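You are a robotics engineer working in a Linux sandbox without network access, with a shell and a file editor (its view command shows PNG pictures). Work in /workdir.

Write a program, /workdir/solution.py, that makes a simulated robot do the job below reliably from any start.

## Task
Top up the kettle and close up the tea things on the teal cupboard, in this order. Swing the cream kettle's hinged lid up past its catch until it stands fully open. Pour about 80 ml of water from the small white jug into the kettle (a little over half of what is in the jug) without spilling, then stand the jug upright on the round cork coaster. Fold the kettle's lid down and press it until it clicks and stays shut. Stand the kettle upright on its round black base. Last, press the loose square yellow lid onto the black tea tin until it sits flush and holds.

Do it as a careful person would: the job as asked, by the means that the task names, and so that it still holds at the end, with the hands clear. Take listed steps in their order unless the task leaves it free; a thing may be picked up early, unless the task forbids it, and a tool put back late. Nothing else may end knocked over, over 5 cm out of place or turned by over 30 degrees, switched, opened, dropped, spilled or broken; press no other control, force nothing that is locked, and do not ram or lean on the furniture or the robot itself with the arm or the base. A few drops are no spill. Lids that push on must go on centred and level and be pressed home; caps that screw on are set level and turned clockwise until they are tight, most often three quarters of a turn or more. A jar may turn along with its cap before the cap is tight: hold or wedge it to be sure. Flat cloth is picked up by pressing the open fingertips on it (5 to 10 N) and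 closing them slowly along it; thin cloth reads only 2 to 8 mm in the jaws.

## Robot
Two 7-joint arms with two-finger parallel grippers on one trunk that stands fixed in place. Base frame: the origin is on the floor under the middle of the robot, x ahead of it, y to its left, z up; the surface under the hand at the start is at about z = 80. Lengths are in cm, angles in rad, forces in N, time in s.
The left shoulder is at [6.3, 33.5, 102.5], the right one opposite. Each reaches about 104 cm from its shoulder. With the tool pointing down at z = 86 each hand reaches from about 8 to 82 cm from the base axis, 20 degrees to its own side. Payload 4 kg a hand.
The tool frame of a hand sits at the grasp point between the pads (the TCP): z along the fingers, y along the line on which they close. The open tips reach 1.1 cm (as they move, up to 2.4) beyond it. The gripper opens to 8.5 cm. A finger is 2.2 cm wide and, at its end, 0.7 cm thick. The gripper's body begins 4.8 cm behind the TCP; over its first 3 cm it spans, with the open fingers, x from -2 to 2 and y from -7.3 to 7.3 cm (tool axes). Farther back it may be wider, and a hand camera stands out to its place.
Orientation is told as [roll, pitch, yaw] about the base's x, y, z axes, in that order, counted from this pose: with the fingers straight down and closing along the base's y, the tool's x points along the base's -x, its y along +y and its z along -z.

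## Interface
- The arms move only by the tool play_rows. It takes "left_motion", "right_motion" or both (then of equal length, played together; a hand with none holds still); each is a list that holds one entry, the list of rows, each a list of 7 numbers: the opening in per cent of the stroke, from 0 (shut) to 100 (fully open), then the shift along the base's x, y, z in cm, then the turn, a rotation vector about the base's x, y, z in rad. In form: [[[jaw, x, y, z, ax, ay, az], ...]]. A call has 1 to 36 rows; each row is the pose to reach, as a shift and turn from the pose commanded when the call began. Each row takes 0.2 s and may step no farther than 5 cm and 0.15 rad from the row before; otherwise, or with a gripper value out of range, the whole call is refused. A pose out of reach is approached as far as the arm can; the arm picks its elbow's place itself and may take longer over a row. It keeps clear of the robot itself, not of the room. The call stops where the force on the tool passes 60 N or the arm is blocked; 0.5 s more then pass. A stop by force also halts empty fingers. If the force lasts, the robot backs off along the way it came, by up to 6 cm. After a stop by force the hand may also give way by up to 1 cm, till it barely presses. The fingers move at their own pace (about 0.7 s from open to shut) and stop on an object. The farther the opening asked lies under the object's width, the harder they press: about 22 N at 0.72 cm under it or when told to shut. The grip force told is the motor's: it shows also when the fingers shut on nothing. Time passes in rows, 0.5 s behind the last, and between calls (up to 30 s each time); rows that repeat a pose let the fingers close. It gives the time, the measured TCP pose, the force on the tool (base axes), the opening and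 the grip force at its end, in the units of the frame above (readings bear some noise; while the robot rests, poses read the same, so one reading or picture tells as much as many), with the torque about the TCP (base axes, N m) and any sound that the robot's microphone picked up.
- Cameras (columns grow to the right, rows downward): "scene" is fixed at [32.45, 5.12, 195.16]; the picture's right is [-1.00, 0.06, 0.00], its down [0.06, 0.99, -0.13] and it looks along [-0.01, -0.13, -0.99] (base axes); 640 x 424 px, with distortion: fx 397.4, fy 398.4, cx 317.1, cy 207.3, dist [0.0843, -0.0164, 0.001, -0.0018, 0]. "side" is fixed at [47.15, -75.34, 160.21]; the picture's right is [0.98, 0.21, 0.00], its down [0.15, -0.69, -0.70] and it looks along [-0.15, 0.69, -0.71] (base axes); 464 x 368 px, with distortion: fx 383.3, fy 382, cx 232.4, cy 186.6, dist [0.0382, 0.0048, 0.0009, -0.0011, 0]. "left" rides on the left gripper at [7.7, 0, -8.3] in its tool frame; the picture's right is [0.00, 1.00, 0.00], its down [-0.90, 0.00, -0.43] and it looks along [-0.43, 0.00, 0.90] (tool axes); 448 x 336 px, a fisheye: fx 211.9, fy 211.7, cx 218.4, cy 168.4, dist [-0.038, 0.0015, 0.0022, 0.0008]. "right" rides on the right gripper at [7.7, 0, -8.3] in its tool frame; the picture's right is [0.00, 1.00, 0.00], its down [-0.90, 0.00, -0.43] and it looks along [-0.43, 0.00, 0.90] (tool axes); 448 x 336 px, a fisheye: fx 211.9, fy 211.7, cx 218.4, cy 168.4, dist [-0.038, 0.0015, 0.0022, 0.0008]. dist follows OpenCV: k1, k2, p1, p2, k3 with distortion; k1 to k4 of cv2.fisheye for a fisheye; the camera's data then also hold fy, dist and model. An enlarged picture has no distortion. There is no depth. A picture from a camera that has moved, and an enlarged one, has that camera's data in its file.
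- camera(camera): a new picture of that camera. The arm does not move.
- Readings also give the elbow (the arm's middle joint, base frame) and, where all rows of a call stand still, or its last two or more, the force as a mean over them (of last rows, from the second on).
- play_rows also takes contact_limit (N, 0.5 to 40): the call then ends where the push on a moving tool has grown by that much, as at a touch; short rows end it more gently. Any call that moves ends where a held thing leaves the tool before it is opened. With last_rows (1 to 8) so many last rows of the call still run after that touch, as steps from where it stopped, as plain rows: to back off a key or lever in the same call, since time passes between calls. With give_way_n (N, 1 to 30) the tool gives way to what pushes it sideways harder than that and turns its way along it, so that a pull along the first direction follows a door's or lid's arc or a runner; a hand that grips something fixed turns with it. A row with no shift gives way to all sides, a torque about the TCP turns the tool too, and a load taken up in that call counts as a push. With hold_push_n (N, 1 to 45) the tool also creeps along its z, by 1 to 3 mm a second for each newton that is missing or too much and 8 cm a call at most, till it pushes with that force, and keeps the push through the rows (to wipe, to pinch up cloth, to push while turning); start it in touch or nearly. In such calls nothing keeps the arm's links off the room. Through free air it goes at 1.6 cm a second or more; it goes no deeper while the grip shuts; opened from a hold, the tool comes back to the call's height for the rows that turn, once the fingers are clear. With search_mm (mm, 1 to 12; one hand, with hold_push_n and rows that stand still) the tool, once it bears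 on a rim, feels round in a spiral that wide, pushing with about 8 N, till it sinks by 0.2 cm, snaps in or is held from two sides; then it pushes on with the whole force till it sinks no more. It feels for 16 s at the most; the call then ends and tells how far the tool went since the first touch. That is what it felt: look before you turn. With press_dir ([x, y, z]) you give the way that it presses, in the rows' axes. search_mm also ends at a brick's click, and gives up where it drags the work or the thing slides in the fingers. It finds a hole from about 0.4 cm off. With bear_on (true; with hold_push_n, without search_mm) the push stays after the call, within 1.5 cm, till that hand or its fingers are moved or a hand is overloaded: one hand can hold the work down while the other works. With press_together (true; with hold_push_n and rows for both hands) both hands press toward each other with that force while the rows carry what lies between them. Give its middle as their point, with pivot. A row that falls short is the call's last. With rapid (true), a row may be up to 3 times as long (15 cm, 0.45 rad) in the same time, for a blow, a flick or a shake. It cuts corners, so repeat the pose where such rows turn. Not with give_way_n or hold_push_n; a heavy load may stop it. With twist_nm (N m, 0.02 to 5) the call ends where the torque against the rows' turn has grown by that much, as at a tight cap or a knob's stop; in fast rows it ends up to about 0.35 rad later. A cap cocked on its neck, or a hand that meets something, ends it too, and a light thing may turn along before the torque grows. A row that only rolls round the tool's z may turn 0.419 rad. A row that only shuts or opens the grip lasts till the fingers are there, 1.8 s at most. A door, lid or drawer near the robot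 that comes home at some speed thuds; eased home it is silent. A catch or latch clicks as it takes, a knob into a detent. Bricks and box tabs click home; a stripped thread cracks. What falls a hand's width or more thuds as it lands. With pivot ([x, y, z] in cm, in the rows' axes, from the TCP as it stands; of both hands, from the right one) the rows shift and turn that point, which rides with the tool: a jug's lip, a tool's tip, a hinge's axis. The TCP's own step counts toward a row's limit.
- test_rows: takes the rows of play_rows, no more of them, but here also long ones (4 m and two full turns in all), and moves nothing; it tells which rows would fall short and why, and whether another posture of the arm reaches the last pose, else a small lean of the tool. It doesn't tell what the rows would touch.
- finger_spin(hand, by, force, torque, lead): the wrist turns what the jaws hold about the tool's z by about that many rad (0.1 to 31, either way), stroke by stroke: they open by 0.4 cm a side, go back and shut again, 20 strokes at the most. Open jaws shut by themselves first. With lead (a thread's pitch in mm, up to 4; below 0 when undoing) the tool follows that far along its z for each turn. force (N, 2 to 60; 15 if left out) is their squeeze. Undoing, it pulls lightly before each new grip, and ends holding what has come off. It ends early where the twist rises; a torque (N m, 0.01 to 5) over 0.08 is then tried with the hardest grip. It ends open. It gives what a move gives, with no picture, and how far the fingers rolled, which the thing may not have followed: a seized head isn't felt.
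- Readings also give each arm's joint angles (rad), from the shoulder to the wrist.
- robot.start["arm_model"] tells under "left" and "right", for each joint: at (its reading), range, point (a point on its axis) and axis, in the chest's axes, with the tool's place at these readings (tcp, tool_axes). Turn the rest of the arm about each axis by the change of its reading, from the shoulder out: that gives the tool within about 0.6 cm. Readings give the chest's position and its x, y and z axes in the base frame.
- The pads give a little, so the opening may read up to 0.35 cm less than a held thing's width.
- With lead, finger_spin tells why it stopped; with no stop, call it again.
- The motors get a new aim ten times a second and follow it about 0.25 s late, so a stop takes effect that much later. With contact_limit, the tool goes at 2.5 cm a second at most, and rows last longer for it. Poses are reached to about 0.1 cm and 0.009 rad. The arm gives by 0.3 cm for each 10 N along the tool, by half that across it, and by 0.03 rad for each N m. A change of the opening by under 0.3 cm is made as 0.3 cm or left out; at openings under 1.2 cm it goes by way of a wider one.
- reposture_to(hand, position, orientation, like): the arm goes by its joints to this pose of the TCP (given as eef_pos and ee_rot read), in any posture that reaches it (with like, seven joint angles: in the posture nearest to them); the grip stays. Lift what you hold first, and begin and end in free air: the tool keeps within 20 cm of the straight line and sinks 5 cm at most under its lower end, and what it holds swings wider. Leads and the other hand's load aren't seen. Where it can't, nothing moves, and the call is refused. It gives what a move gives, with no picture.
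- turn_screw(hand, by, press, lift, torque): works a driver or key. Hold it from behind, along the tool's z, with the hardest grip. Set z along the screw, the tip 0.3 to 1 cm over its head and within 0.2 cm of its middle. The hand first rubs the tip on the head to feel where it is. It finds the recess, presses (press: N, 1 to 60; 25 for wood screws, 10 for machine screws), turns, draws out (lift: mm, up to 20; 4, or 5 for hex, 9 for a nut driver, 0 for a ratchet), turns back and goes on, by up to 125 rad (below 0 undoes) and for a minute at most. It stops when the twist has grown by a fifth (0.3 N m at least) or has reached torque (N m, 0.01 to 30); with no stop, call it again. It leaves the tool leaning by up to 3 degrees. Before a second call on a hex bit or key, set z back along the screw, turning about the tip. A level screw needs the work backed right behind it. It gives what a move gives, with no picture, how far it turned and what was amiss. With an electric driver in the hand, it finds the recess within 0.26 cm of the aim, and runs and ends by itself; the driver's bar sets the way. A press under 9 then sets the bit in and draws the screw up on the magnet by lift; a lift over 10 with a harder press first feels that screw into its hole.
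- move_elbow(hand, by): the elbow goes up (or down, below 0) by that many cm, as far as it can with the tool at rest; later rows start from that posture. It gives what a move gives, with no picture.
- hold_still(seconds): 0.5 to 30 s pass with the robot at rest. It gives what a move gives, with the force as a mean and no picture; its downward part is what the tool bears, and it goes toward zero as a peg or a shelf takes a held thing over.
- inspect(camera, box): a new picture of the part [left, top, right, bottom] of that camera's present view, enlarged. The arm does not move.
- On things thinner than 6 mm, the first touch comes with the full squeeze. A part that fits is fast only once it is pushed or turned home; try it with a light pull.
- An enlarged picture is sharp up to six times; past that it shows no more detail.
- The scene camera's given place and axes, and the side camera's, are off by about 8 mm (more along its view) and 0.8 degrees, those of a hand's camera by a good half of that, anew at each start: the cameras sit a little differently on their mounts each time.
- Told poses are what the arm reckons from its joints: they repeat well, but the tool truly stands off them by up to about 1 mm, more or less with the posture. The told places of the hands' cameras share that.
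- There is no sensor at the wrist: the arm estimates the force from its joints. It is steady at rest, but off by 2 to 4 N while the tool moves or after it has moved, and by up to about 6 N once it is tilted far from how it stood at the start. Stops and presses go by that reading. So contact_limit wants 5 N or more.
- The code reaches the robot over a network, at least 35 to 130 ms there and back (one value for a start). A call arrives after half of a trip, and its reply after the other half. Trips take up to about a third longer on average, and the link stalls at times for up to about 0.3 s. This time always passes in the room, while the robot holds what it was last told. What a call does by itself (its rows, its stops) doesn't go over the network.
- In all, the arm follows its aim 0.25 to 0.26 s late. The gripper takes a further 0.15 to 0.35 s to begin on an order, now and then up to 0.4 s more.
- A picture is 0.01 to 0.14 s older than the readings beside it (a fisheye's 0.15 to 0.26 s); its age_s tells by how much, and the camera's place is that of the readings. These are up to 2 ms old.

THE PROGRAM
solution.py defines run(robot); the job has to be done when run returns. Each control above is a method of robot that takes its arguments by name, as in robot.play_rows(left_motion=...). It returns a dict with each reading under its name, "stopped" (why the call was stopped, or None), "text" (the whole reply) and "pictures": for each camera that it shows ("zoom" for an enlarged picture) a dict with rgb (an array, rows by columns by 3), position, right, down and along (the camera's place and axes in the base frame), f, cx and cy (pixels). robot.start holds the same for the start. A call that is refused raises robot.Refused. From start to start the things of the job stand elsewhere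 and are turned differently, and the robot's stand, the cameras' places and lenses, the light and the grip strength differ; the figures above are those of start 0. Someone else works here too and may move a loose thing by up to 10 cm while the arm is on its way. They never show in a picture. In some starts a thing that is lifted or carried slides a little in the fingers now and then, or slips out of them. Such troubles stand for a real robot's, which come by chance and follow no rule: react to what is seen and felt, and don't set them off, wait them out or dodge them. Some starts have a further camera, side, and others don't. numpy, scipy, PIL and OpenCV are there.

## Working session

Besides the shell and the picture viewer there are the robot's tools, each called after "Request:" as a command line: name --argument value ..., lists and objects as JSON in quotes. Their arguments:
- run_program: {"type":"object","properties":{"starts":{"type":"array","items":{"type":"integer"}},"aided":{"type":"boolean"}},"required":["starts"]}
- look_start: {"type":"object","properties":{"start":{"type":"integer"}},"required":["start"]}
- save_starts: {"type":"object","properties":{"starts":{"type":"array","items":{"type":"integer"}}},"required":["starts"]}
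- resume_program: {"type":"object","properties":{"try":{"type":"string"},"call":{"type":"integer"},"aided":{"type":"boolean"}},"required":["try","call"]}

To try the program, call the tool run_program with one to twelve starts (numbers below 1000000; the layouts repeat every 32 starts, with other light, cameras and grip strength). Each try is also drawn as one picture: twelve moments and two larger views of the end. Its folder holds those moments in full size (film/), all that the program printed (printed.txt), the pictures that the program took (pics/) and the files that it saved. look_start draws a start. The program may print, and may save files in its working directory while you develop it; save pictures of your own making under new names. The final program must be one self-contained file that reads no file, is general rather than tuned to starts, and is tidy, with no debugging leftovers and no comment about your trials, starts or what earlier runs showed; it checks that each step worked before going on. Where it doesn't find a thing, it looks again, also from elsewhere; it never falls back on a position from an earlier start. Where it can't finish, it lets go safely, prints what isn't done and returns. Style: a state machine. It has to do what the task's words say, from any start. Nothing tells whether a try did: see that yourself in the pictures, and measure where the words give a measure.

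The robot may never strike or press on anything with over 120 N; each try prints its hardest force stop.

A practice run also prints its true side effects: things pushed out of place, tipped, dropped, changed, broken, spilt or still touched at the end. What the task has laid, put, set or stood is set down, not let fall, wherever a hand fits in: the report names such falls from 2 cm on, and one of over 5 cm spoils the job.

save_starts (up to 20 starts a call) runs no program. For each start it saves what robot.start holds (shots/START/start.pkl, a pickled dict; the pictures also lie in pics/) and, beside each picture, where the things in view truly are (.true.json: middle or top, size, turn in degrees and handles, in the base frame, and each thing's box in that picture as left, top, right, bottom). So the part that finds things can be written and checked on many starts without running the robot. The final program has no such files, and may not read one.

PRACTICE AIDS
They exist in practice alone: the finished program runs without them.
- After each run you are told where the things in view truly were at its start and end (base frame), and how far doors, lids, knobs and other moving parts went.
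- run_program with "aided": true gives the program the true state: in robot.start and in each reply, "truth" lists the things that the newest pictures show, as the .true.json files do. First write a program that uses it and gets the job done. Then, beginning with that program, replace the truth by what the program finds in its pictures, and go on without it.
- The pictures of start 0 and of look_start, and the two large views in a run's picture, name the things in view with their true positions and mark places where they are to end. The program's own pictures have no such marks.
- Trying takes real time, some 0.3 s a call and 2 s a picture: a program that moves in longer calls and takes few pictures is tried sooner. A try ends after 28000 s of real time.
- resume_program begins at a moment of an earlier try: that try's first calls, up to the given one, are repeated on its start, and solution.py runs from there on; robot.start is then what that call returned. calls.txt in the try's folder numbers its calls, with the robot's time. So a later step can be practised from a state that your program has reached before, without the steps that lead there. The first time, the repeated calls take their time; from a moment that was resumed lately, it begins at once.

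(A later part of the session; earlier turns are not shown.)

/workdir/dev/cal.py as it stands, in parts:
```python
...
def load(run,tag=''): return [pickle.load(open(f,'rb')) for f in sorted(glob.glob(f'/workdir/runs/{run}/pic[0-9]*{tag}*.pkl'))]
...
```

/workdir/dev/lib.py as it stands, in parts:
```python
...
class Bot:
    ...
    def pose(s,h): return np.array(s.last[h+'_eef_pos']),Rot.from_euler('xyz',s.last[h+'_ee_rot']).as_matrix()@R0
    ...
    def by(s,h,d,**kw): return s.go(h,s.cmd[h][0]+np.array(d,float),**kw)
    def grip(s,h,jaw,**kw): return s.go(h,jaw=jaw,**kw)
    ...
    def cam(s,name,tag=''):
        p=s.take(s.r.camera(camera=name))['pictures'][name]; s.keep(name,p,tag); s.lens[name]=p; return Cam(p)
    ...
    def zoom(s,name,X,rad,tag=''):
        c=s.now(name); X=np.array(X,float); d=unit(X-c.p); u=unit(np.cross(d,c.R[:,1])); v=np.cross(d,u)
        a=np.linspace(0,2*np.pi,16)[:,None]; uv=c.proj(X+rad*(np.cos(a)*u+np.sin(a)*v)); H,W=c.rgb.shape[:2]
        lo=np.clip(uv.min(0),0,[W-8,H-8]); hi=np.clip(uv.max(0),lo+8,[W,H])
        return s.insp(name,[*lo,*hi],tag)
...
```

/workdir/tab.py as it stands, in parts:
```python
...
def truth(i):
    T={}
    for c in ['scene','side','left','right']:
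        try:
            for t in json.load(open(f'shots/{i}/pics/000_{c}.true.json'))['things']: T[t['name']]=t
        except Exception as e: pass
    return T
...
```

```bash
cd /workdir; cat src/h_job.py
```

```text
# ----------------------------------------------------------------------------- the job

POUR_ML = 80.0
KNOB_WIDTHS, HANDLE_WIDTHS, NECK_WIDTHS, BELLY_WIDTHS, LID_WIDTHS = (1.9, 2.8), (1.9, 2.8), (5.6, 6.7), (6.4, 7.6), (7.8, 8.35)


class Job:
    """The states of the job. Each does its step, checks it and gives the name of the state that follows."""

    def __init__(self, robot):
        chest = np.array(robot.start["chest position"])
        self.world = World()
        self.planner = Planner(self.world, {hand: Arm(robot.start["arm_model"][hand], chest) for hand in SIDES})
        self.controls = Controls(robot, self.planner)
        self.choices = Choices(self.world, self.planner)
        self.eyes = Eyes(self.world, self.planner, self.controls)
        self.hand = self.held = self.hold = self.first_hold = self.taken_from = None
        self.after_survey, self.visits = "arrange", Counter()
        self.first_fill, self.poured = None, 0.0

    # ------------------------------------------------------------------------- shared moves

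    def park(self):
        if self.hand:
            self.controls.park(self.hand)
        self.hand = None

    def study(self, name, slants=FROM_ABOVE):
        """Measure a thing closely, with the hand that is at work if it can get a view."""
        if self.hand:
            try:
                self.eyes.study(name, self.hand, slants)
                return
            except NoWay:
                self.park()
        self.hand = self.eyes.study(name, None, slants)

    def offset(self, name, support):
        """From the middle of a thing to that of its support, on the level."""
        return (self.world.poses[support][:3, 3] - self.world.poses[name][:3, 3]) * (1, 1, 0)

    def correction(self, name):
        """Look at a thing from where the hand is and give the change that fits a plan to where it is seen."""
        expected = self.world.poses[name]
        seen = self.eyes.confirm(name, self.hand)
        distance, angle = apart(expected, seen)
        if distance > 1.5 or angle > 0.2:
            raise Trouble(f"the {name} is no longer where it was")
        return seen @ inverse(expected)

    def seize(self, name, route, opening, widths):
        """Reach for a thing along a route and shut the fingers on the expected width. Gives the rest of the route."""
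        self.hand = route.hand
        self.controls.openings[self.hand] = opening
        self.controls.move(self.hand, route.way, BRISK, rest=1)
        poses = self.correction(name) @ np.array(route.poses)
        self.controls.move(self.hand, poses[:1], GENTLE)
        if self.controls.move(self.hand, poses[1:2], GENTLE, rest=1, contact_limit=9):
            raise Trouble(f"the hand met something on its way to the {name}")
        if not widths[0] < self.controls.grip(self.hand, 0) < widths[1]:
            raise Trouble(f"the fingers did not close on the {name} as they should")
        return poses[2:]

    def let_go(self, opening, distance):
        self.controls.grip(self.hand, opening)
        self.held = None
        self.controls.move(self.hand, [backed(self.controls.pose(self.hand), distance)], GENTLE, slack=4)

    def take(self, name, route, widths):
        """Pick a thing up and find out how it lies in the hand."""
        poses = self.seize(name, route, HANDLE_OPENING if name == "kettle" else 8.5, widths)
        self.held, self.taken_from = name, self.world.poses[name]
        self.hold = self.first_hold = route.detail[1]
        self.controls.move(self.hand, poses, GENTLE, rest=3)
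        self.check_hold()

    def check_hold(self):
        """See how the held thing lies in the fingers now."""
        self.hold = self.eyes.hold_on(self.held, self.hand, self.hold)
        if apart(self.hold, self.first_hold)[0] > 1.2:
            raise Trouble(f"the {self.held} has slid in the fingers")

    def hang(self):
        return tilt_of(self.controls.pose(self.hand) @ inverse(self.hold))

    def carry(self, stands, onto=(), tight=0.2):
        """Carry the held thing to just above one of the stands. Gives that stand and the swivel for setting it down."""
        route = self.planner.insist(lambda: self.choices.puts(self.held, self.hand, self.hold, stands, onto, self.hang(), tight=tight),
                                    f"set the {self.held} down")
        self.controls.move(self.hand, route.way, STEADY, rest=3)
        return route.detail

    def lower(self, stand, swivel=0.0):
        """Set the held thing down on the stand under it and let go."""
        name, hand = self.held, self.hand
        if name == "kettle":
            rock = rocking(stand, self.hold @ turn(y=swivel), self.hold, self.hang())[::-1]
            self.controls.move(hand, [shift(z=0.8) @ rock[0]], GENTLE)
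            self.controls.move(hand, rock[:-1], CREEP, rest=2)
            self.controls.move(hand, [shift(z=-0.2) @ rock[-1]], (0.12, 0.01), contact_limit=9)
        else:
            self.controls.move(hand, [shift(z=-0.15) @ stand @ self.hold], CREEP, rest=1, contact_limit=9)
        self.world.poses[name] = stand
        self.let_go(HANDLE_OPENING if name == "kettle" else 8.5, 6 if name != "jug" else STAND_OFF)

    def put(self, stands, onto=()):
        stand, swivel = self.carry(stands, onto)
        self.check_hold()
        self.lower(stand, swivel)

    def slide(self, route):
        """Slide the kettle by its handle."""
        self.controls.move(route.hand, self.seize("kettle", route, HANDLE_OPENING, HANDLE_WIDTHS), GENTLE, rest=2)
        self.world.poses["kettle"] = route.detail
        self.let_go(HANDLE_OPENING, 6)

    def swing(self, opening):
        """Swing the kettle's lid by its knob, and keep hold of it."""
        route = self.planner.insist(lambda: self.choices.swings(opening, tight=0.3), "swing the kettle's lid")
        poses = self.seize("kettle", route, KNOB_OPENING, KNOB_WIDTHS)
        self.world.kettle_open = True
        self.controls.move(self.hand, poses[:-1], GENTLE, rest=2)

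    def press(self, point, force, names):
        """Press down on a point with the shut fingers."""
        route = self.planner.insist(lambda: self.choices.either_hand(press_options(point), 0, touch=names, tight=0.2), "press")
        self.hand = route.hand
        self.controls.openings[self.hand] = 0
        self.controls.move(self.hand, route.way, BRISK)
        self.controls.move(self.hand, [shift(z=0.3) @ route.poses[1]], GENTLE, contact_limit=9)
        self.controls.wait(self.hand, 15, hold_push_n=force, press_dir=[0, 0, -1])
        self.controls.move(self.hand, [shift(z=2) @ route.poses[0]], GENTLE, slack=4)

    def recover(self):
        """Set down what is held, let go and draw back."""
        if self.held and self.controls.gap(self.hand) > 1.0:
            if np.linalg.norm((self.controls.pose(self.hand) @ inverse(self.hold) - self.taken_from)[:2, 3]) > 1.5:
                self.carry([(self.taken_from, 0)] + self.choices.free_stands(self.held, 7.0, 8), tight=-1)
            self.lower(self.taken_from)
        elif self.hand:
            self.let_go(min(8.5, self.controls.gap(self.hand) + 2.5), 7)
        self.park()

    # ------------------------------------------------------------------------- states

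    def survey(self):
        self.eyes.survey()
        return self.after_survey

    def arrange(self):
        """Turn or shift the kettle and the jug, if need be, to where the arms can work with them."""
        self.study("jug")
        self.study("kettle")
        self.park()
        choices, efforts = self.choices, (1, 2, 3)[:2 * self.visits["arrange"] - 1]

        def swings():
            return choices.swings(True, tight=0.5) and choices.swings(False, tight=0.5)

        if swings():
            if self.planner.search(lambda: choices.pouring_take(tight=0.9 - 0.1 * len(efforts)), efforts):
                return "take_jug" if self.world.kettle_open else "open_lid"
            pair = self.planner.search(lambda: choices.jug_move(tight=0.9), efforts)
            if pair:
                self.take("jug", pair[0], NECK_WIDTHS)
                self.put([(pair[1].detail[0], 0)])
                return "arrange"
        self.slide(self.planner.insist(lambda: choices.kettle_slide(lambda: swings() and (
            choices.pouring_take(tight=1.0) or choices.jug_move(tight=1.0))), "bring the kettle within reach"))
        return "arrange"

    def open_lid(self):
        self.swing(True)
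        self.let_go(KNOB_OPENING, 5)
        self.study("kettle")
        if not self.world.kettle_open:
            raise Trouble("the kettle's lid does not stand open")
        self.controls.heard.clear()
        self.study("coaster")
        self.park()
        return "take_jug"

    def take_jug(self):
        self.take("jug", self.planner.insist(lambda: self.choices.pouring_take(tight=0.4), "take the jug"), BELLY_WIDTHS)
        return "pour"

    def pour(self):
        hand = self.hand
        route = self.planner.insist(lambda: self.choices.pours(hand, self.hold, tight=0.3, tries=16), "bring the jug over the kettle")
        self.controls.move(hand, route.way, STEADY, rest=3)
        mouth, height = self.correction("kettle") @ route.detail[0], route.detail[1]
        self.check_hold()
        self.first_fill = 150.0
        tilt = tilt_that_keeps(self.first_fill - POUR_ML)
        onset = tilt_that_keeps(self.first_fill) - 0.1

        def swing(first, last, pace, rest):
            poses = [pouring_jug(mouth, angle, height) @ self.hold for angle in np.linspace(first, last, 12)]
            self.controls.move(hand, poses, pace, rest)

        swing(0, onset, GENTLE, 0)
        swing(onset, tilt, (0.5, 0.015), 10)
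        swing(tilt, 0, GENTLE, 8)
        self.poured = 80
        self.check_hold()
        return "set_jug"

    def set_jug(self):
        try:
            self.put(self.choices.stands_on("coaster"), ["coaster"])
        except NoWay:
            self.put([(self.taken_from, 0)] + self.choices.free_stands("jug", 7.0, 12))
        return "centre_jug"

    def centre_jug(self):
        self.study("jug", ASLANT)
        if np.linalg.norm(self.offset("jug", "coaster")) > 4:
            self.study("coaster")
        else:
            self.eyes.confirm("coaster", self.hand)
        self.park()
        if np.linalg.norm(self.offset("jug", "coaster")) < 1.3:
            return "close_lid"
        stands = self.choices.stands_on("coaster")
        take, _ = self.planner.insist(lambda: self.choices.transfers("jug", stands, ["coaster"], tight=0.3), "move the jug to the coaster")
        self.take("jug", take, NECK_WIDTHS)
        return "set_jug"

    def close_lid(self):
        if self.world.kettle_open:
            self.swing(False)
            self.controls.wait(self.hand, 10, hold_push_n=15, press_dir=[0, 0, -1])
            self.let_go(KNOB_OPENING, 5)
        elif not self.controls.heard["click"]:
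            self.press(apply(self.world.poses["kettle"], (KNOB[0], 0, KNOB_TOP)), 25, ["kettle"])
        self.study("kettle")
        if self.world.kettle_open or not self.controls.heard["click"]:
            raise Trouble("the kettle's lid has not clicked shut")
        return "move_kettle"

    def move_kettle(self):
        on_table = self.world.poses["kettle"][2, 3] < TABLE + 0.5
        if on_table:
            self.study("base")
        self.park()
        stands = self.choices.stands_on("base")

        def transfers():
            return self.choices.transfers("kettle", stands, ["base"], tight=0.3)

        def easy():
            return any(take.cost + put.cost < 6 + 3 * self.planner.effort for take, put in transfers())

        pair = self.planner.search(transfers)
        if not pair or on_table and pair[0].cost + pair[1].cost > 5 + 5 * self.visits["move_kettle"]:
            self.slide(self.planner.insist(lambda: self.choices.kettle_slide(easy), "bring the kettle within reach"))
            self.study("kettle")
            return "move_kettle"
        self.take("kettle", pair[0], HANDLE_WIDTHS)
        self.put(stands, ["base"])
        return "centre_kettle"

    def centre_kettle(self):
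        self.study("kettle", ASLANT)
        self.eyes.confirm("base", self.hand)
        self.park()
        offset = self.offset("kettle", "base")
        print("   seat", pp(self.world.poses["kettle"]), pp(self.world.poses["base"]))
        if np.linalg.norm(offset) < 0.55 + 0.25 * (self.visits["centre_kettle"] - 1):
            return "set_lid"
        if np.linalg.norm(offset) > 3:
            return "move_kettle"
        with self.choices.supposing(base=shift(z=-9) @ self.world.poses["base"]):
            route = self.planner.insist(lambda: next(self.choices.slides([shift(*offset) @ self.world.poses["kettle"]]), None), "centre the kettle")
        self.slide(route)
        return "centre_kettle"

    def set_lid(self):
        self.study("tin")
        self.study("lid")
        self.park()
        stands = self.choices.stands_on("tin")
        take, _ = self.planner.insist(lambda: self.choices.transfers("lid", stands, ["tin"], tight=0.2), "carry the yellow lid")
        self.controls.heard.clear()
        self.take("lid", take, LID_WIDTHS)
        stand, _ = self.carry(stands, ["tin"])
        stand = self.correction("tin") @ stand
        self.check_hold()
        self.controls.move(self.hand, [shift(z=1.9) @ stand @ self.hold], GENTLE, rest=1)
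        self.lower(stand)
        self.eyes.confirm("lid", self.hand)
        print("   lid", pp(self.world.poses["lid"]), pp(self.world.poses["tin"]))
        self.park()
        return "press_lid"

    def press_lid(self):
        self.press(apply(self.world.poses["lid"], (0, 0, 1.8)), 35, ["lid", "tin"])
        self.study("lid", ASLANT)
        self.park()
        if not self.controls.heard["snap"]:
            raise Trouble("the yellow lid has not snapped home")
        return "done"


# Where to go on after a trouble, if not in the same state.
RETRY = {"open_lid": "arrange", "take_jug": "arrange", "pour": "arrange", "set_jug": "centre_jug", "press_lid": "set_lid"}
MOST_VISITS = 7


def run(robot):
    job, state = Job(robot), "survey"
    while state != "done":
        job.visits[state] += 1
        if job.visits[state] > (3 if state == "survey" else 1) * MOST_VISITS:
            job.park()
            print(f"Not done: {state}")
            return
        try:
            state = getattr(job, state)()
        except Trouble as trouble:
            print(f"{state}: {trouble}")
            if state != "survey":
                job.after_survey = RETRY.get(state, state)
            try:
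                job.recover()
            except Trouble as trouble:
                print(f"Not done: {state}, as {trouble}")
                return
            state = "survey"
```

```bash
cd /workdir; ls runs/023_start74 runs/023_start74/film | head -80; cat runs/023_start74/printed.txt | head -40; grep -n "" runs/023_start74/calls.txt | sed -n 55,110p | cut -c1-150
```

```text
runs/023_start74:
calls.txt
film
film.png
log.txt
pic000_finger.pkl
pic001_finger.pkl
pic002_survey.pkl
pic003_survey.pkl
pic004_finger.pkl
pic005_finger.pkl
pic006_survey.pkl
pic007_survey.pkl
pic008_scene.pkl
pic009_study_jug.pkl
pic010_study_kettle.pkl
pic011_correction_jug.pkl
pic012_held_jug.pkl
pic013_held_jug.pkl
pic014_study_jug.pkl
pic015_study_kettle.pkl
pic016_correction_kettle.pkl
pic017_study_kettle.pkl
pic018_study_coaster.pkl
pic019_correction_jug.pkl
pic020_held_jug.pkl
pic021_correction_kettle.pkl
pic022_held_jug.pkl
pic023_held_jug.pkl
pic024_held_jug.pkl
pic025_study_jug.pkl
pic026_study_coaster.pkl
pic027_correction_jug.pkl
pic028_survey.pkl
pic029_survey.pkl
pic030_survey.pkl
pic031_survey.pkl
pic032_scene.pkl
pic033_study_jug.pkl
pic034_study_coaster.pkl
pic035_correction_jug.pkl
pic036_survey.pkl
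pic037_survey.pkl
pic038_survey.pkl
pic039_survey.pkl
pic040_scene.pkl
pic041_study_jug.pkl
pic042_study_coaster.pkl
pic043_correction_jug.pkl
pic044_survey.pkl
pic045_survey.pkl
pic046_survey.pkl
pic047_survey.pkl
pic048_scene.pkl
pic049_study_jug.pkl
pic050_study_coaster.pkl
pic051_correction_jug.pkl
pic052_survey.pkl
pic053_survey.pkl
pic054_survey.pkl
pic055_survey.pkl
pic056_scene.pkl
pic057_study_jug.pkl
pic058_study_coaster.pkl
pic059_correction_jug.pkl
pic060_survey.pkl
pic061_survey.pkl
pic062_survey.pkl
pic063_survey.pkl
pic064_scene.pkl
pic065_study_jug.pkl
pic066_study_coaster.pkl
pic067_correction_jug.pkl
pic068_survey.pkl
pic069_survey.pkl
pic070_survey.pkl
pic071_survey.pkl
pic072_scene.pkl
pic073_survey.pkl
pic074_survey.pkl
   held jug off [-0.17  0.   -0.64] yaw 0 tilt 4 t 167.1
     ~ stopped in row 9 (left hand): the force on the tool changed by as much as was asked; the commanded pose now lies on the row's line, as far along as th
     MOVED milk jug [31.9, 11.8, 86.6] -62.0 [30.2, 12.3, 85.5] 44.0 t 205.2
   see jug off [-3.86 -7.   -0.1 ] yaw 74 tilt 90 t 205.2
     MOVED milk jug [30.2, 12.3, 85.5] 44.0 [29.5, 13.0, 85.5] 43.0 t 241.0
centre_jug: the fingers did not close on the jug as they should
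     MOVED milk jug [29.5, 13.0, 85.5] 44.0 [28.9, 13.7, 85.5] 44.0 t 305.8
centre_jug: the fingers did not close on the jug as they should
     MOVED milk jug [28.8, 13.7, 85.5] 44.0 [28.2, 14.4, 85.4] 51.0 t 372.5
centre_jug: the fingers did not close on the jug as they should
     MOVED milk jug [28.0, 14.5, 85.4] 54.0 [27.1, 15.2, 85.3] 79.0 t 434.3
centre_jug: the fingers did not close on the jug as they should
     MOVED milk jug [26.7, 15.4, 85.2] 92.0 [25.1, 15.5, 85.3] 83.0 t 497.7
centre_jug: the fingers did not close on the jug as they should
     MOVED milk jug [25.1, 15.5, 85.3] 83.0 [24.1, 15.3, 85.0] 101.0 t 500.4
     MOVED milk jug [24.1, 15.3, 85.0] 101.0 [22.9, 15.0, 84.9] 108.0 t 556.8
centre_jug: the fingers did not close on the jug as they should
     MOVED milk jug [22.9, 15.0, 84.9] 108.0 [20.1, 1.1, 8.1] -18.0 t 559.4
     ~ heard: thud
     MOVED milk jug [20.1, 1.1, 8.1] -18.0 [19.9, 0.4, 7.6] -11.0 t 561.6
centre_jug: found no way to look at the jug
Not done: centre_jug
survey {'kettle': '(53.4 -17.1 80.0 y28 t0)', 'base': '(51.3 -39.3 80.0 y0 t0)', 'jug': '(18.1 0.7 2.6 y-11 t0)', 'coaster': '(32.5 20.2 80.0 y0 t0)', 'lid': '(46.0 22.0 80.0 y0 t0)', 'tin': '(47.6 2.9 80.0 y-158 t0)'} 0 81.9
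55:55 121.6 s play_rows
56:56 125.0 s play_rows
57:57 127.4 s play_rows
58:58 129.4 s play_rows
59:59 131.8 s play_rows
60:60 131.9 s inspect
61:61 136.0 s play_rows
62:62 136.1 s inspect
63:63 140.5 s play_rows
64:64 142.7 s reposture_to
65:65 143.9 s play_rows
66:66 152.4 s play_rows
67:67 152.4 s inspect
68:68 153.8 s play_rows
69:69 158.3 s play_rows
70:70 160.5 s play_rows
71:71 162.5 s play_rows
72:72 162.6 s inspect
73:73 167.1 s play_rows
74:74 167.2 s inspect
75:75 167.3 s inspect
76:76 171.1 s play_rows
77:77 178.6 s play_rows
78:78 182.0 s play_rows
79:79 188.4 s play_rows
80:80 188.4 s inspect
81:81 194.9 s play_rows
82:82 195.0 s inspect
83:83 197.3 s play_rows
84:84 199.3 s play_rows
85:85 201.9 s play_rows
86:86 205.2 s play_rows
87:87 205.3 s inspect
88:88 208.8 s play_rows
89:89 208.8 s inspect
90:90 212.0 s play_rows
91:91 222.6 s reposture_to
92:92 223.8 s play_rows
93:93 230.3 s play_rows
94:94 232.2 s play_rows
95:95 232.3 s inspect
96:96 233.7 s play_rows
97:97 238.2 s play_rows
98:98 241.0 s play_rows
99:99 243.6 s play_rows
100:100 245.7 s play_rows
101:101 250.7 s play_rows
102:102 252.9 s play_rows
103:103 254.9 s play_rows
104:104 256.0 s play_rows
105:105 257.2 s play_rows
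106:106 260.3 s play_rows
107:107 260.4 s camera
108:108 263.6 s play_rows
109:109 264.7 s play_rows
110:110 264.8 s camera
```

```bash
cd /workdir; cat dev/lib.py dev/fit.py dev/cal.py dev/meas.py dev/show.py
```

```text
import numpy as np, time, pickle, cv2, os
from scipy.spatial.transform import Rotation as Rot
np.set_printoptions(precision=3,suppress=True,linewidth=200)
R0=np.diag([-1.,1.,-1.])
def rv(v): return Rot.from_rotvec(np.asarray(v,float)).as_matrix()
def logr(R): return Rot.from_matrix(R).as_rotvec()
def Rz(a): return rv([0,0,a])
def Ry(a): return rv([0,a,0])
def Rx(a): return rv([a,0,0])
def A(*a): return np.array(a,float)
def unit(v): return np.asarray(v,float)/np.linalg.norm(v)
D=np.deg2rad
CAM_P=A(7.7,0,-8.3)
class Cam:
    def __init__(s,p):
        s.p=np.array(p['position'],float); s.R=np.array([p['right'],p['down'],p['along']],float).T
        u,_,vt=np.linalg.svd(s.R); s.R=u@vt
        s.f=np.array([p['f'],p.get('fy',p['f'])]); s.c=np.array([p['cx'],p['cy']]); s.dist=p.get('dist'); s.model=p.get('model'); s.rgb=p.get('rgb')
    def proj(s,X):
        q=(np.asarray(X,float)-s.p)@s.R
        if s.model=='fisheye':
            r=np.hypot(q[...,0],q[...,1])+1e-12; t=np.arctan2(r,q[...,2]); k=s.dist; t2=t*t
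            n=q[...,:2]*(t*(1+t2*(k[0]+t2*(k[1]+t2*(k[2]+t2*k[3]))))/r)[...,None]
        else:
            n=q[...,:2]/q[...,2:]
            if s.dist is not None:
                k=s.dist; x,y=n[...,0],n[...,1]; r2=x*x+y*y; g=1+r2*(k[0]+r2*(k[1]+r2*k[4]))
                n=np.stack([x*g+2*k[2]*x*y+k[3]*(r2+2*x*x),y*g+k[2]*(r2+2*y*y)+2*k[3]*x*y],-1)
        return n*s.f+s.c
    def ray(s,uv):
        n=(np.asarray(uv,float)-s.c)/s.f
        if s.model=='fisheye':
            d=np.linalg.norm(n,axis=-1)+1e-12; t=d.copy(); k=s.dist
            for _ in range(10):
                t2=t*t; t=d/(1+t2*(k[0]+t2*(k[1]+t2*(k[2]+t2*k[3]))))
            q=np.concatenate([n*(np.sin(t)/d)[...,None],np.cos(t)[...,None]],-1)
        else:
            if s.dist is not None:
                n=cv2.undistortPoints(n.reshape(-1,1,2),np.eye(3),np.array(s.dist)).reshape(n.shape)
            q=np.concatenate([n,np.ones(n.shape[:-1]+(1,))],-1); q/=np.linalg.norm(q,axis=-1,keepdims=True)
        return q@s.R.T
    def hit(s,uv,z):
        d=s.ray(uv); return s.p+d*((z-s.p[2])/d[...,2])[...,None]
class Bot:
    def __init__(s,robot):
        s.r=robot; s.last=dict(robot.start); s.truth={}; s.take(robot.start); s.n=0
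        s.cmd={h:s.pose(h) for h in('left','right')}; s.jaw={h:min(100,s.last[h+'_finger_gap']/0.085) for h in s.cmd}
        s.lens={}; s.log=[]
        for h in s.cmd:
            if h in robot.start.get('pictures',{}): s.lens[h]=robot.start['pictures'][h]
    def take(s,r):
        s.last.update(r)
        for t in r.get('truth') or []: s.truth[t['name']]=t
        return r
    def pose(s,h): return np.array(s.last[h+'_eef_pos']),Rot.from_euler('xyz',s.last[h+'_ee_rot']).as_matrix()@R0
    def path(s,h,way,speed=20,wspeed=0.7,jaw=None,settle=0,say=False,**kw):
        if jaw is not None: s.jaw[h]=jaw
        P=[]; p,R=s.cmd[h]
        for p1,R1 in way:
            p1=np.array(p1,float); w=logr(R1@R.T)
            n=max(1,int(np.ceil(max(np.linalg.norm(p1-p)/min(4.9,speed*.2),np.linalg.norm(w)/min(.147,wspeed*.2))-1e-6)))
            P+=[(p+(p1-p)*k/n,rv(w*k/n)@R) for k in range(1,n+1)]; p,R=p1,R1
        P+=[P[-1]]*settle
        while P:
            p0,Rr=s.cmd[h]; n=min(len(P),36)
            for k in range(n):
                if np.linalg.norm(logr(P[k][1]@Rr.T))>3.0: n=k; break
            rows=[[float(s.jaw[h]),*map(float,p-p0),*map(float,logr(R@Rr.T))] for p,R in P[:n]]
            r=s.take(s.r.play_rows(**{h+'_motion':[rows]},**kw))
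            s.cmd[h]=P[n-1]; P=P[n:]
            extra=[l for l in r['text'].split('\n') if not l.startswith(('left_','right_','chest','time_s')) and 'joints allow' not in l and 'so far' not in l]
            if extra: print('   note:',extra)
            if r['stopped'] or np.linalg.norm(s.pose(h)[0]-s.cmd[h][0])>1.0 or 'hold_push_n' in kw or 'give_way_n' in kw:
                print('   stop',r['stopped'],'at',s.pose(h)[0],'aim',s.cmd[h][0]); s.cmd[h]=s.pose(h); break
        if say: s.say(h)
        return r
    def go(s,h,p=None,R=None,**kw):
        return s.path(h,[(s.cmd[h][0] if p is None else p,s.cmd[h][1] if R is None else R)],**kw)
    def by(s,h,d,**kw): return s.go(h,s.cmd[h][0]+np.array(d,float),**kw)
    def grip(s,h,jaw,**kw): return s.go(h,jaw=jaw,**kw)
    def repost(s,h,p,R,like=None):
        kw={} if like is None else {'like':[float(a) for a in like]}
        r=s.take(s.r.reposture_to(hand=h,position=[float(a) for a in p],orientation=[float(a) for a in Rot.from_matrix(R@R0).as_euler('xyz')],**kw)); s.cmd[h]=(np.array(p,float),R); return r
    def hold(s,t=0.5): return s.take(s.r.hold_still(seconds=t))
    def say(s,h,tag=''):
        L=s.last; print(tag,h,'t',L['time_s'],'p',L[h+'_eef_pos'],'r',L[h+'_ee_rot'],'F',L[h+'_wrist_force'],'M',L[h+'_moment'],'gap',L[h+'_finger_gap'],'gf',L[h+'_gripper_force'],'q',L[h+'_joint angles'],flush=True)
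    def keep(s,name,pic,tag):
        s.log.append(dict(cam=name,pic=pic,tag=tag,pose={h:s.pose(h) for h in s.cmd},gap={h:s.last[h+'_finger_gap'] for h in s.cmd},truth=dict(s.truth)))
        if tag: pickle.dump(s.log[-1],open(f'pic{len(s.log)-1:03d}_{tag}.pkl','wb'))
    def cam(s,name,tag=''):
        p=s.take(s.r.camera(camera=name))['pictures'][name]; s.keep(name,p,tag); s.lens[name]=p; return Cam(p)
    def insp(s,name,box,tag=''):
        p=s.take(s.r.inspect(camera=name,box=[int(round(b)) for b in box]))['pictures']['zoom']; s.keep(name,p,tag); return Cam(p)
    def now(s,name):
        if name not in s.lens: s.cam(name)
        c=Cam(s.lens[name])
        if name in s.cmd:
            p,R=s.pose(name); a=unit([-.43,0,.9]); c.p=p+R@CAM_P; c.R=R@np.array([[0,1,0],np.cross(a,[0,1,0]),a]).T
        return c
    def zoom(s,name,X,rad,tag=''):
        c=s.now(name); X=np.array(X,float); d=unit(X-c.p); u=unit(np.cross(d,c.R[:,1])); v=np.cross(d,u)
        a=np.linspace(0,2*np.pi,16)[:,None]; uv=c.proj(X+rad*(np.cos(a)*u+np.sin(a)*v)); H,W=c.rgb.shape[:2]
        lo=np.clip(uv.min(0),0,[W-8,H-8]); hi=np.clip(uv.max(0),lo+8,[W,H])
        return s.insp(name,[*lo,*hi],tag)
def view(X,R,dist,off=0.0):
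    """TCP position that puts X at dist in front of the hand camera, off rad from its axis away from the fingers"""
    t=0.445-off; a=A(-np.sin(t),0,np.cos(t)); return np.array(X,float)-R@(CAM_P+a*dist)
def down(yaw=0,lean=0,az=0):
    """tool turned by yaw, its wrist leaning by lean toward azimuth az"""
    return rv(lean*A(-np.sin(az),np.cos(az),0))@Rz(yaw)@R0
import sys; sys.path.insert(0,'/workdir/dev')
from meas import *
from scipy.ndimage import map_coordinates, gaussian_filter1d
def sample(img,uv): return map_coordinates(img,[uv[...,1],uv[...,0]],order=1,mode='constant',cval=np.nan)
def find_edges(img,uv,n,reach):
    s=np.arange(-reach-2,reach+2.01,.5); t=np.stack([-n[:,1],n[:,0]],-1)
    pr=np.mean([sample(img,uv[:,None]+s[:,None]*n[:,None]+k*t[:,None]) for k in(-1.5,0,1.5)],0)
    g=np.nan_to_num(-gaussian_filter1d(pr,1.6,axis=1,order=1)*2)[:,3:-3]; s=s[3:-3]
    i=np.clip(g.argmax(1),1,len(s)-2); r=np.arange(len(g)); a,b,c=g[r,i-1],g[r,i],g[r,i+1]
    ok=(b>=a)&(b>=c)&(b>0); off=s[i]+.25*(a-c)/np.where(ok,a+c-2*b-1e-9,1)
    return off,np.where(ok,b,0)
def seg(a,b,n,out):
    P=np.linspace(a,b,n); return P,np.tile(np.array(out,float),(n,1))
def pads():
    S=[]
    for s in(-1,1):
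        S+=[seg((1.1,s*4.475,-2.4),(1.1,s*4.475,.4),20,(0,-s,0)),seg((1.1,s*4.985,-2.4),(1.1,s*4.985,-.2),20,(0,s,0)),seg((1.1,s*4.55,-2.57),(1.1,s*4.9,-2.57),6,(0,0,-1))]
    return np.vstack([a for a,b in S]),np.vstack([b for a,b in S])
def padcal(Ls,x0=np.zeros(6),draw=None):
    P,N=pads(); x=x0.copy(); h=Ls[0]['cam']
    W=[(l['pose'][h][0]+P@l['pose'][h][1].T,N@l['pose'][h][1].T) for l in Ls]
    G=[np.log(cv2.cvtColor(l['pic']['rgb'],cv2.COLOR_RGB2GRAY).astype(np.float32)+10) for l in Ls]
    sh=[]
    for l,(X,M),g,side in zip(Ls,W,G,(-1,1)):
        c=corr(l,x); m=P[:,1]*side>0; best=[]
        gb=cv2.GaussianBlur(g,(0,0),1.5); d=np.stack(np.meshgrid(np.arange(-90,91,2.),np.arange(-90,91,2.)),-1).reshape(-1,1,2)
        sc=np.nan_to_num(np.clip(sample(gb,c.proj(X[m]-.09*M[m])+d)-sample(gb,c.proj(X[m]+.09*M[m])+d),-.3,.3)); w=np.where(abs(N[m][:,2])>0,2,1)
        k=(sc*w).sum(1).argmax(); sh.append((m,c.proj(X[m])+d[k]))
    x=least_squares(lambda x:np.r_[np.concatenate([(corr(l,x).proj(X[m])-t).ravel() for l,(X,M),(m,t) in zip(Ls,W,sh)])*.1,x[:3]/.5,x[3:]/.008],x).x
    for reach in(7,4,2):
        O=[]
        for l,(X,M),g,(m,_) in zip(Ls,W,G,sh):
            c=corr(l,x); uv=c.proj(X[m]); T=np.cross(M[m],l['pose'][h][1][:,0]); t=c.proj(X[m]+.01*T)-uv; n=np.stack([t[:,1],-t[:,0]],-1); n/=np.linalg.norm(n,axis=1,keepdims=True)
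            n*=np.sign(((c.proj(X[m]+.01*M[m])-uv)*n).sum(1))[:,None]
            off,st=find_edges(g,uv,n,reach); k=st>.02; O.append((l,X[m][k],(uv+off[:,None]*n)[k],n[k]))
        f=lambda x:np.r_[np.concatenate([((corr(l,x).proj(X)-e)*n).sum(1) for l,X,e,n in O])/.5,x[:3]/.5,x[3:]/.008]
        o=least_squares(f,x,loss='soft_l1'); x=o.x
    return x,np.median(abs(o.fun[:-6]))*.5,len(o.fun)-6
if __name__=='__main__':
    for run in('004_start25','005_start25'):
        x,e,n=padcal(load(run,'finger')); print(x[:3],np.rad2deg(x[3:]),e,n); np.save(f'runs/{run}/xp.npy',x)
import sys,glob; sys.path.insert(0,'/workdir/dev')
from lib import *
from scipy.optimize import least_squares
def load(run,tag=''): return [pickle.load(open(f,'rb')) for f in sorted(glob.glob(f'/workdir/runs/{run}/pic[0-9]*{tag}*.pkl'))]
def corr(L,x):
    c=Cam(L['pic']); c.p=c.p+c.R@x[:3]; c.R=c.R@rv(x[3:6]); return c
def rect(c,C,half,res,z):
    g=np.arange(-half,half+1e-6,res); X,Y=np.meshgrid(C[0]+g,C[1]+g); P=np.stack([X,Y,np.full_like(X,z)],-1)
    uv=c.proj(P).astype(np.float32); return cv2.remap(c.rgb,uv[...,0],uv[...,1],cv2.INTER_CUBIC),P
def calibrate(Ls,C,verbose=True):
    x=np.zeros(6)
    for it in range(3):
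        ims=[rect(corr(L,x),C,6,.04,80.6) for L in Ls]; G=[cv2.GaussianBlur(cv2.cvtColor(i,cv2.COLOR_RGB2GRAY).astype(np.float32),(0,0),1) for i,_ in ims]
        obs=[]; pts=[(150+a,150+b) for a in(-55,0,55) for b in (-55,0,55)]; m=40 if it==0 else 10; w=22
        for k,g in enumerate(G):
            uv=[]
            for (u,v) in pts:
                s=cv2.matchTemplate(g[v-w-m:v+w+m+1,u-w-m:u+w+m+1],G[0][v-w:v+w+1,u-w:u+w+1],cv2.TM_CCOEFF_NORMED)
                j,i=np.unravel_index(s[1:-1,1:-1].argmax(),(2*m-1,2*m-1)); j+=1;i+=1
                dx=.5*(s[j,i-1]-s[j,i+1])/(s[j,i-1]+s[j,i+1]-2*s[j,i]); dy=.5*(s[j-1,i]-s[j+1,i])/(s[j-1,i]+s[j+1,i]-2*s[j,i])
                uv.append(corr(Ls[k],x).proj(ims[k][1][v,u]+.04*A(i-m+dx,j-m+dy,0)))
            obs.append(np.array(uv))
        def res(x):
            P=np.array([corr(L,x).hit(o,80.6)[:,:2] for L,o in zip(Ls,obs)]); return (P-P.mean(0)).ravel()
        o=least_squares(res,x,loss='soft_l1',f_scale=.1); x=o.x
    r=o.fun.reshape(len(Ls),-1,2)
    if verbose: print('t',x[:3],'deg',np.rad2deg(x[3:]),'rms',r.std()); print(r.mean(1).T)
    return x
if __name__=='__main__':
    Ls=load(sys.argv[1],'coaster'); C=Ls[0]['truth']['coaster']['centre']
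    x=calibrate(Ls,C)
    for sub in ([0,1,2,3,4],[4,5,6,7,8],[0,1,6,8],[0,1,6]): calibrate([Ls[i] for i in sub],C)
    for L in Ls:
        im,P=rect(corr(L,x),C,6,.04,80.6); m=(im[...,0].astype(int)>im[...,1]); print(P[m].mean(0)-C,np.sqrt(m.sum()*.0016/np.pi))
    for L in Ls[:3]:
        c=Cam(L['pic']); p,R=L['pose']['left']; print(R.T@(c.p-p),(R.T@c.R).ravel())
    np.save(f'runs/{sys.argv[1]}/x.npy',x)
import sys; sys.path.insert(0,'/workdir/dev')
from cal import *
def plane(c,O,U,V,ur,vr,res=0.03,step=1,gain=1):
    u=np.arange(ur[0],ur[1],res); v=np.arange(vr[1],vr[0],-res); UU,VV=np.meshgrid(u,v)
    P=np.array(O,float)+UU[...,None]*np.array(U,float)+VV[...,None]*np.array(V,float); uv=c.proj(P).astype(np.float32)
    im=cv2.remap(c.rgb,uv[...,0],uv[...,1],cv2.INTER_CUBIC)[...,::-1]; im=(255*(im/255.)**(1/gain)).astype(np.uint8).copy(); ov=im.copy()
    for a in np.arange(np.ceil(ur[0]/step)*step,ur[1],step):
        x=int(round((a-ur[0])/res)); cv2.line(ov,(x,0),(x,im.shape[0]),(0,0,255) if a==0 else (0,255,255),1); cv2.putText(im,'%g'%a,(x+2,12),0,.4,(0,0,255),1);cv2.putText(ov,'%g'%a,(x+2,12),0,.4,(0,0,255),1)
    for a in np.arange(np.ceil(vr[0]/step)*step,vr[1],step):
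        y=int(round((vr[1]-a)/res)); cv2.line(ov,(0,y),(im.shape[1],y),(0,0,255) if a==0 else (0,255,255),1); cv2.putText(im,'%g'%a,(2,y-2),0,.4,(0,0,255),1);cv2.putText(ov,'%g'%a,(2,y-2),0,.4,(0,0,255),1)
    return cv2.addWeighted(im,.65,ov,.35,0)
def sheet(ims,out,n=None):
    n=n or len(ims); ims=list(ims)
    H=max(i.shape[0] for i in ims); W=max(i.shape[1] for i in ims)
    if n==len(ims): cv2.imwrite(out,np.hstack([cv2.copyMakeBorder(i,0,H-i.shape[0],0,4,0) for i in ims])); return
    ims=[cv2.copyMakeBorder(i,0,H-i.shape[0],0,W-i.shape[1],0) for i in ims]
    while len(ims)%n: ims.append(np.zeros_like(ims[0]))
    cv2.imwrite(out,np.vstack([np.hstack(ims[k:k+n]) for k in range(0,len(ims),n)]))
import sys,pickle,glob,cv2,numpy as np
def show(files,out,n=4,size=400,gain=1.0):
    ims=[]
    for f in files:
        L=pickle.load(open(f,'rb')); im=L['pic']['rgb'][...,::-1]
        s=size/max(im.shape[:2]); im=cv2.resize(im,None,fx=s,fy=s,interpolation=cv2.INTER_AREA)
        im=(255*(im/255.)**(1/gain)).astype(np.uint8)
        im=cv2.copyMakeBorder(im,0,size-im.shape[0],0,size-im.shape[1],0); cv2.putText(im,f.split('/')[-1][3:-4],(3,14),0,.5,(0,0,255),1); ims.append(im)
    while len(ims)%n: ims.append(np.zeros_like(ims[0]))
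    cv2.imwrite(out,np.vstack([np.hstack(ims[k:k+n]) for k in range(0,len(ims),n)]))
if __name__=='__main__':
    show([f for p in sys.argv[3:] for f in sorted(glob.glob(p))],'/workdir/v/a.png',int(sys.argv[1]),int(sys.argv[2]))
```

```bash
cd /workdir; python dev/show.py 4 400 'runs/023_start74/pic02[0345]*' 'runs/023_start82/pic02[0345]*'; cat runs/023_start82/printed.txt | cut -c1-200| head -20; python - <<'E'
import pickle,glob,numpy as np
np.set_printoptions(precision=2,suppress=True)
for f in sorted(glob.glob('runs/023_start74/pic02[0-5]*'))+sorted(glob.glob('runs/023_start82/pic02[0-5]*')):
    L=pickle.load(open(f,'rb')); T=L['tools'][L['cam']]; print(f[-22:],L['cam'],T[:3,3],T[:3,2],L['gap'][L['cam']],{k:v for k,v in L['truth']['milk jug'].items() if k in('centre','yaw','tilt')})
E
```

```text
   held jug off [-0.1 -0.2 -0.5] yaw -2 tilt 3 t 164.3
     ~ stopped in row 8 (right hand): the force on the tool changed by as much as was asked; the commanded pose now lies on the row's line, as far along as t
   see jug off [ 0.46 -4.9   0.  ] yaw 36 tilt 0 t 201.0
     ~ heard: click
     MOVED kettle base [59.9, -39.0, 81.3] 52.0 [61.5, -39.4, 81.5] 49.0 t 328.1
     ~ stopped in row 10 (right hand): the force on the tool changed by as much as was asked; the commanded pose now lies on the row's line, as far along as 
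   see kettle off [1.5 0.1 1.1] yaw 9 tilt 8 t 341.7
   see base off [ 2.  -0.8  0. ] yaw 0 tilt 2 t 341.7
   seat (61.2 -40.3 82.5 y-81 t8) (61.9 -39.8 80.0 y0 t0)
     MOVED kettle [62.1, -41.5, 92.6] -80.0 [63.0, -41.3, 92.6] -81.0 t 364.9
     MOVED kettle base [62.1, -39.8, 81.4] 50.0 [63.6, -39.3, 81.4] 55.0 t 364.9
   see kettle off [ 0.98 -1.31 -0.4 ] yaw -4 tilt 7 t 373.3
   see base off [ 2.  -0.4  0. ] yaw 0 tilt 2 t 373.3
   seat (63.0 -40.9 82.1 y-85 t7) (63.9 -40.2 80.0 y0 t0)
   see kettle off [-0.44 -0.22  0.1 ] yaw -1 tilt 4 t 404.5
   seat (63.5 -39.9 82.3 y-86 t4) (64.0 -40.1 80.0 y0 t0)
   tin error [-0.09 -0.04] 2
   lid (52.8 37.2 90.5 y4 t0) (52.7 37.4 80.0 y5 t0)
     ~ heard: snap
   see lid off [ 0.   0.2 -0.7] yaw -0 tilt 0 t 474.6
74/pic020_held_jug.pkl left [ 37.41 -29.99  88.14] [ 0.48 -0.83 -0.27] 7.05 {'centre': [35.8, -30.9, 86.9], 'yaw': -150.0, 'tilt': 1}
_correction_kettle.pkl left [ 48.27 -24.94 108.47] [ 0.82 -0.51 -0.27] 6.76 {'centre': [47.1, -26.5, 106.6], 'yaw': -122.0, 'tilt': 4}
74/pic022_held_jug.pkl left [ 48.27 -24.94 108.47] [ 0.82 -0.51 -0.27] 6.76 {'centre': [47.1, -26.5, 106.6], 'yaw': -122.0, 'tilt': 4}
74/pic023_held_jug.pkl left [ 48.52 -24.92 109.07] [ 0.81 -0.52 -0.28] 6.76 {'centre': [47.4, -26.4, 107.2], 'yaw': -122.0, 'tilt': 4}
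74/pic024_held_jug.pkl left [32.5  20.42 89.48] [ 0.49  0.83 -0.27] 6.76 {'centre': [34.0, 19.3, 87.7], 'yaw': -30.0, 'tilt': 4}
4/pic025_study_jug.pkl left [28.53  6.15 95.98] [ 0.43  0.43 -0.8 ] 8.51 {'centre': [30.2, 12.3, 85.5], 'yaw': 44.0, 'tilt': 90}
82/pic020_held_jug.pkl right [42.43 -8.99 88.13] [-0.01  0.91 -0.41] 7.03 {'centre': [40.6, -9.0, 87.0], 'yaw': 180.0, 'tilt': 0}
_correction_kettle.pkl right [ 50.7  -14.29 108.33] [ 0.15  0.9  -0.41] 6.83 {'centre': [48.8, -14.2, 106.7], 'yaw': 169.0, 'tilt': 3}
82/pic022_held_jug.pkl right [ 50.7  -14.29 108.33] [ 0.15  0.9  -0.41] 6.83 {'centre': [48.8, -14.2, 106.7], 'yaw': 169.0, 'tilt': 3}
82/pic023_held_jug.pkl right [ 50.76 -14.01 108.75] [ 0.12  0.91 -0.41] 6.75 {'centre': [48.9, -14.0, 107.0], 'yaw': 170.0, 'tilt': 9}
82/pic024_held_jug.pkl right [35.17 -8.69 88.78] [-0.49  0.77 -0.41] 6.75 {'centre': [33.7, -9.9, 87.0], 'yaw': -150.0, 'tilt': 9}
2/pic025_study_jug.pkl right [ 39.16 -23.1   95.27] [-0.43  0.43 -0.8 ] 8.5 {'centre': [34.2, -14.8, 85.0], 'yaw': -114.0, 'tilt': 0}
```

View /workdir/v/a.png

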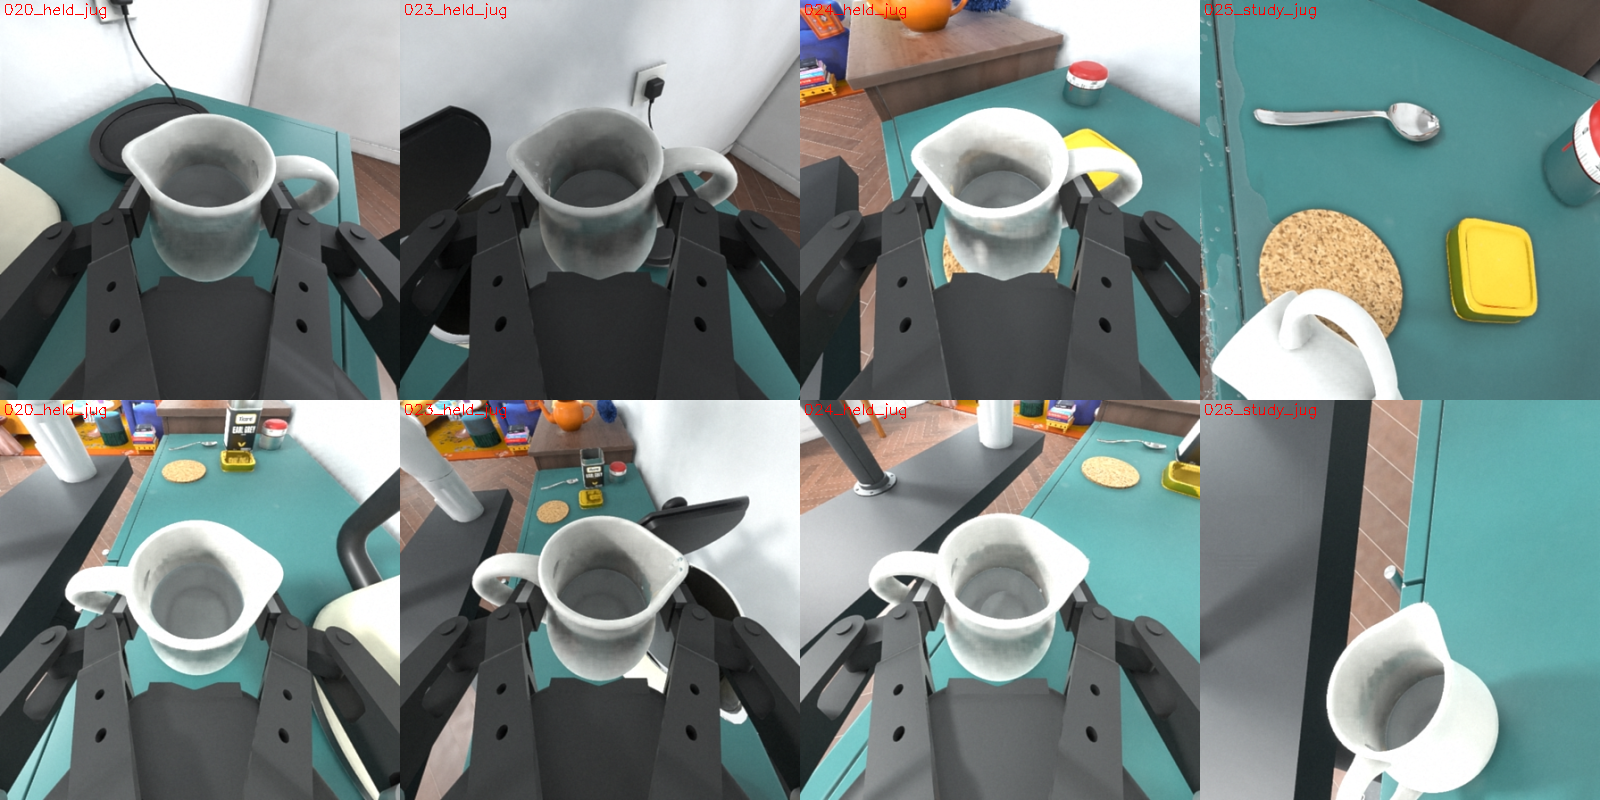

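```bash
cd /workdir; cp solution.py /tmp/sol_bak.py; cat dev/lib.py > solution.py; cat >> solution.py <<'E'
def run(robot):
    b=Bot(robot); h='left'; b.jaw[h]=0
    def st(tag):
        b.cam('scene'); t=b.truth['milk jug']; b.zoom(h,t['centre'],7,tag); print(tag,b.pose(h)[0],b.last[h+'_finger_gap'],b.last[h+'_wrist_force'],t['centre'],t['yaw'],t['tilt'])
    st('a'); b.grip(h,100,settle=5); st('b')
    for k in range(6):
        b.by(h,-b.pose(h)[1][:,2]*1.0,speed=6); st('c%d'%k)
E
```

```text
(no output)
```

Request:
resume_program --try "023_start74" --call 83 --aided true

```text
start 74: the program ran to its end; ended at 206 s after 24 calls; force stops 0; side effects: milk jug is still touched; picture: runs/024_start74/film.png
truly, at the start (base frame, cm): kettle lid middle [53.3, -17.1, 99.9], turned to -0.0 degrees (shut 0.0, open 82.0); milk jug middle [32.4, 1.0, 85.0], turned 89.0 degrees; kettle middle [55.8, -15.8, 89.8], turned 28.0 degrees; coaster middle [32.5, 20.2, 80.3], turned 59.0 degrees; electric kettle base top [51.3, -39.3, 81.9], turned -135.0 degrees; tea tin middle [47.6, 2.9, 85.6], turned -158.0 degrees; lid middle [46.0, 22.0, 80.9], turned 0.0 degrees
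truly, at the end (base frame, cm): kettle lid middle [57.8, -14.8, 105.6], turned to 81.9 degrees (shut 0.0, open 82.0); milk jug middle [32.9, 14.9, 86.5], turned -64.0 degrees; kettle middle [55.9, -15.8, 89.8], turned 28.0 degrees; coaster middle [32.5, 20.2, 80.3], turned 59.0 degrees; electric kettle base top [51.3, -39.3, 81.9], turned -135.0 degrees; tea tin middle [47.6, 2.9, 85.6], turned -158.0 degrees; lid middle [46.0, 22.0, 80.9], turned 0.0 degrees; teaspoon middle [35.0, 32.0, 80.7], turned 10.0 degrees; dial middle [57.0, 33.0, 84.8], turned to 0.0 degrees (shut 0.0, open 355.0); kitchen timer middle [57.0, 33.0, 81.7], turned -90.0 degrees; kettle plug middle [66.8, -51.0, 98.0], turned -90.0 degrees; kettle cord middle [57.4, -48.9, 85.3]; kettle base middle [51.3, -39.3, 81.4], turned 135.0 degrees
truly, parts that move: kettle lid turns from 0 (shut) to 82 (open) degrees: -0 at the start, -0 to 82 on the way, 81.9 at the end; dial turns from 0 (shut) to 355 (open) degrees: 0 at the start, 0 to 0 on the way, 0 at the end; kettle switch turns from 0 (shut) to 14 (open) degrees: -0 at the start, -0 to -0 on the way, 0 at the end; right tea cupboard door turns from 0 (shut) to 108 (open) degrees: 0 at the start, 0 to 0 on the way, 0 at the end; left tea cupboard door turns from 0 (shut) to 108 (open) degrees: 0 at the start, 0 to 0 on the way, 0 at the end
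a [32.58 20.38 87.67] 6.76 [0.3, -2.6, 1.2] [34.1, 19.3, 85.8] -30.0 4
b [32.59 20.39 87.65] 8.51 [0.5, -2.8, 0.3] [34.3, 18.9, 85.7] -31.0 2
c0 [32.05 19.52 87.91] 8.51 [1.5, -1.7, 0.1] [33.9, 18.4, 85.8] -39.0 2
c1 [31.57 18.67 88.2 ] 8.47 [1.0, -0.8, -0.7] [33.7, 17.9, 85.9] -46.0 4
c2 [31.1  17.93 88.48] 8.47 [1.0, -0.5, -0.2] [33.6, 17.3, 86.1] -51.0 6
c3 [30.62 17.16 88.67] 8.47 [1.5, -0.3, -0.3] [33.4, 16.6, 86.2] -56.0 8
c4 [30.13 16.27 89.  ] 8.47 [1.2, -1.4, -1.0] [33.2, 15.8, 86.3] -61.0 11
c5 [29.71 15.42 89.22] 8.47 [0.9, -1.2, -0.6] [32.9, 14.9, 86.5] -64.0 14
```

```bash
cd /workdir; cat dev/lib.py > solution.py; cat >> solution.py <<'E'
def run(robot):
    b=Bot(robot); h='left'; b.jaw[h]=0
    def st(tag):
        b.cam('scene'); t=b.truth['milk jug']; print(tag,b.pose(h)[0],b.last[h+'_finger_gap'],b.last[h+'_wrist_force'],t['centre'],t['yaw'],t['tilt'])
    st('a'); b.grip(h,7.7/.085,settle=5); st('b')
    b.by(h,[0,0,-.8],speed=3); st('low')
    b.grip(h,8.1/.085,settle=5); st('b2')
    for k in range(4):
        b.by(h,-b.pose(h)[1][:,2]*1.5,speed=6); st('c%d'%k)
E
```

```text
(no output)
```

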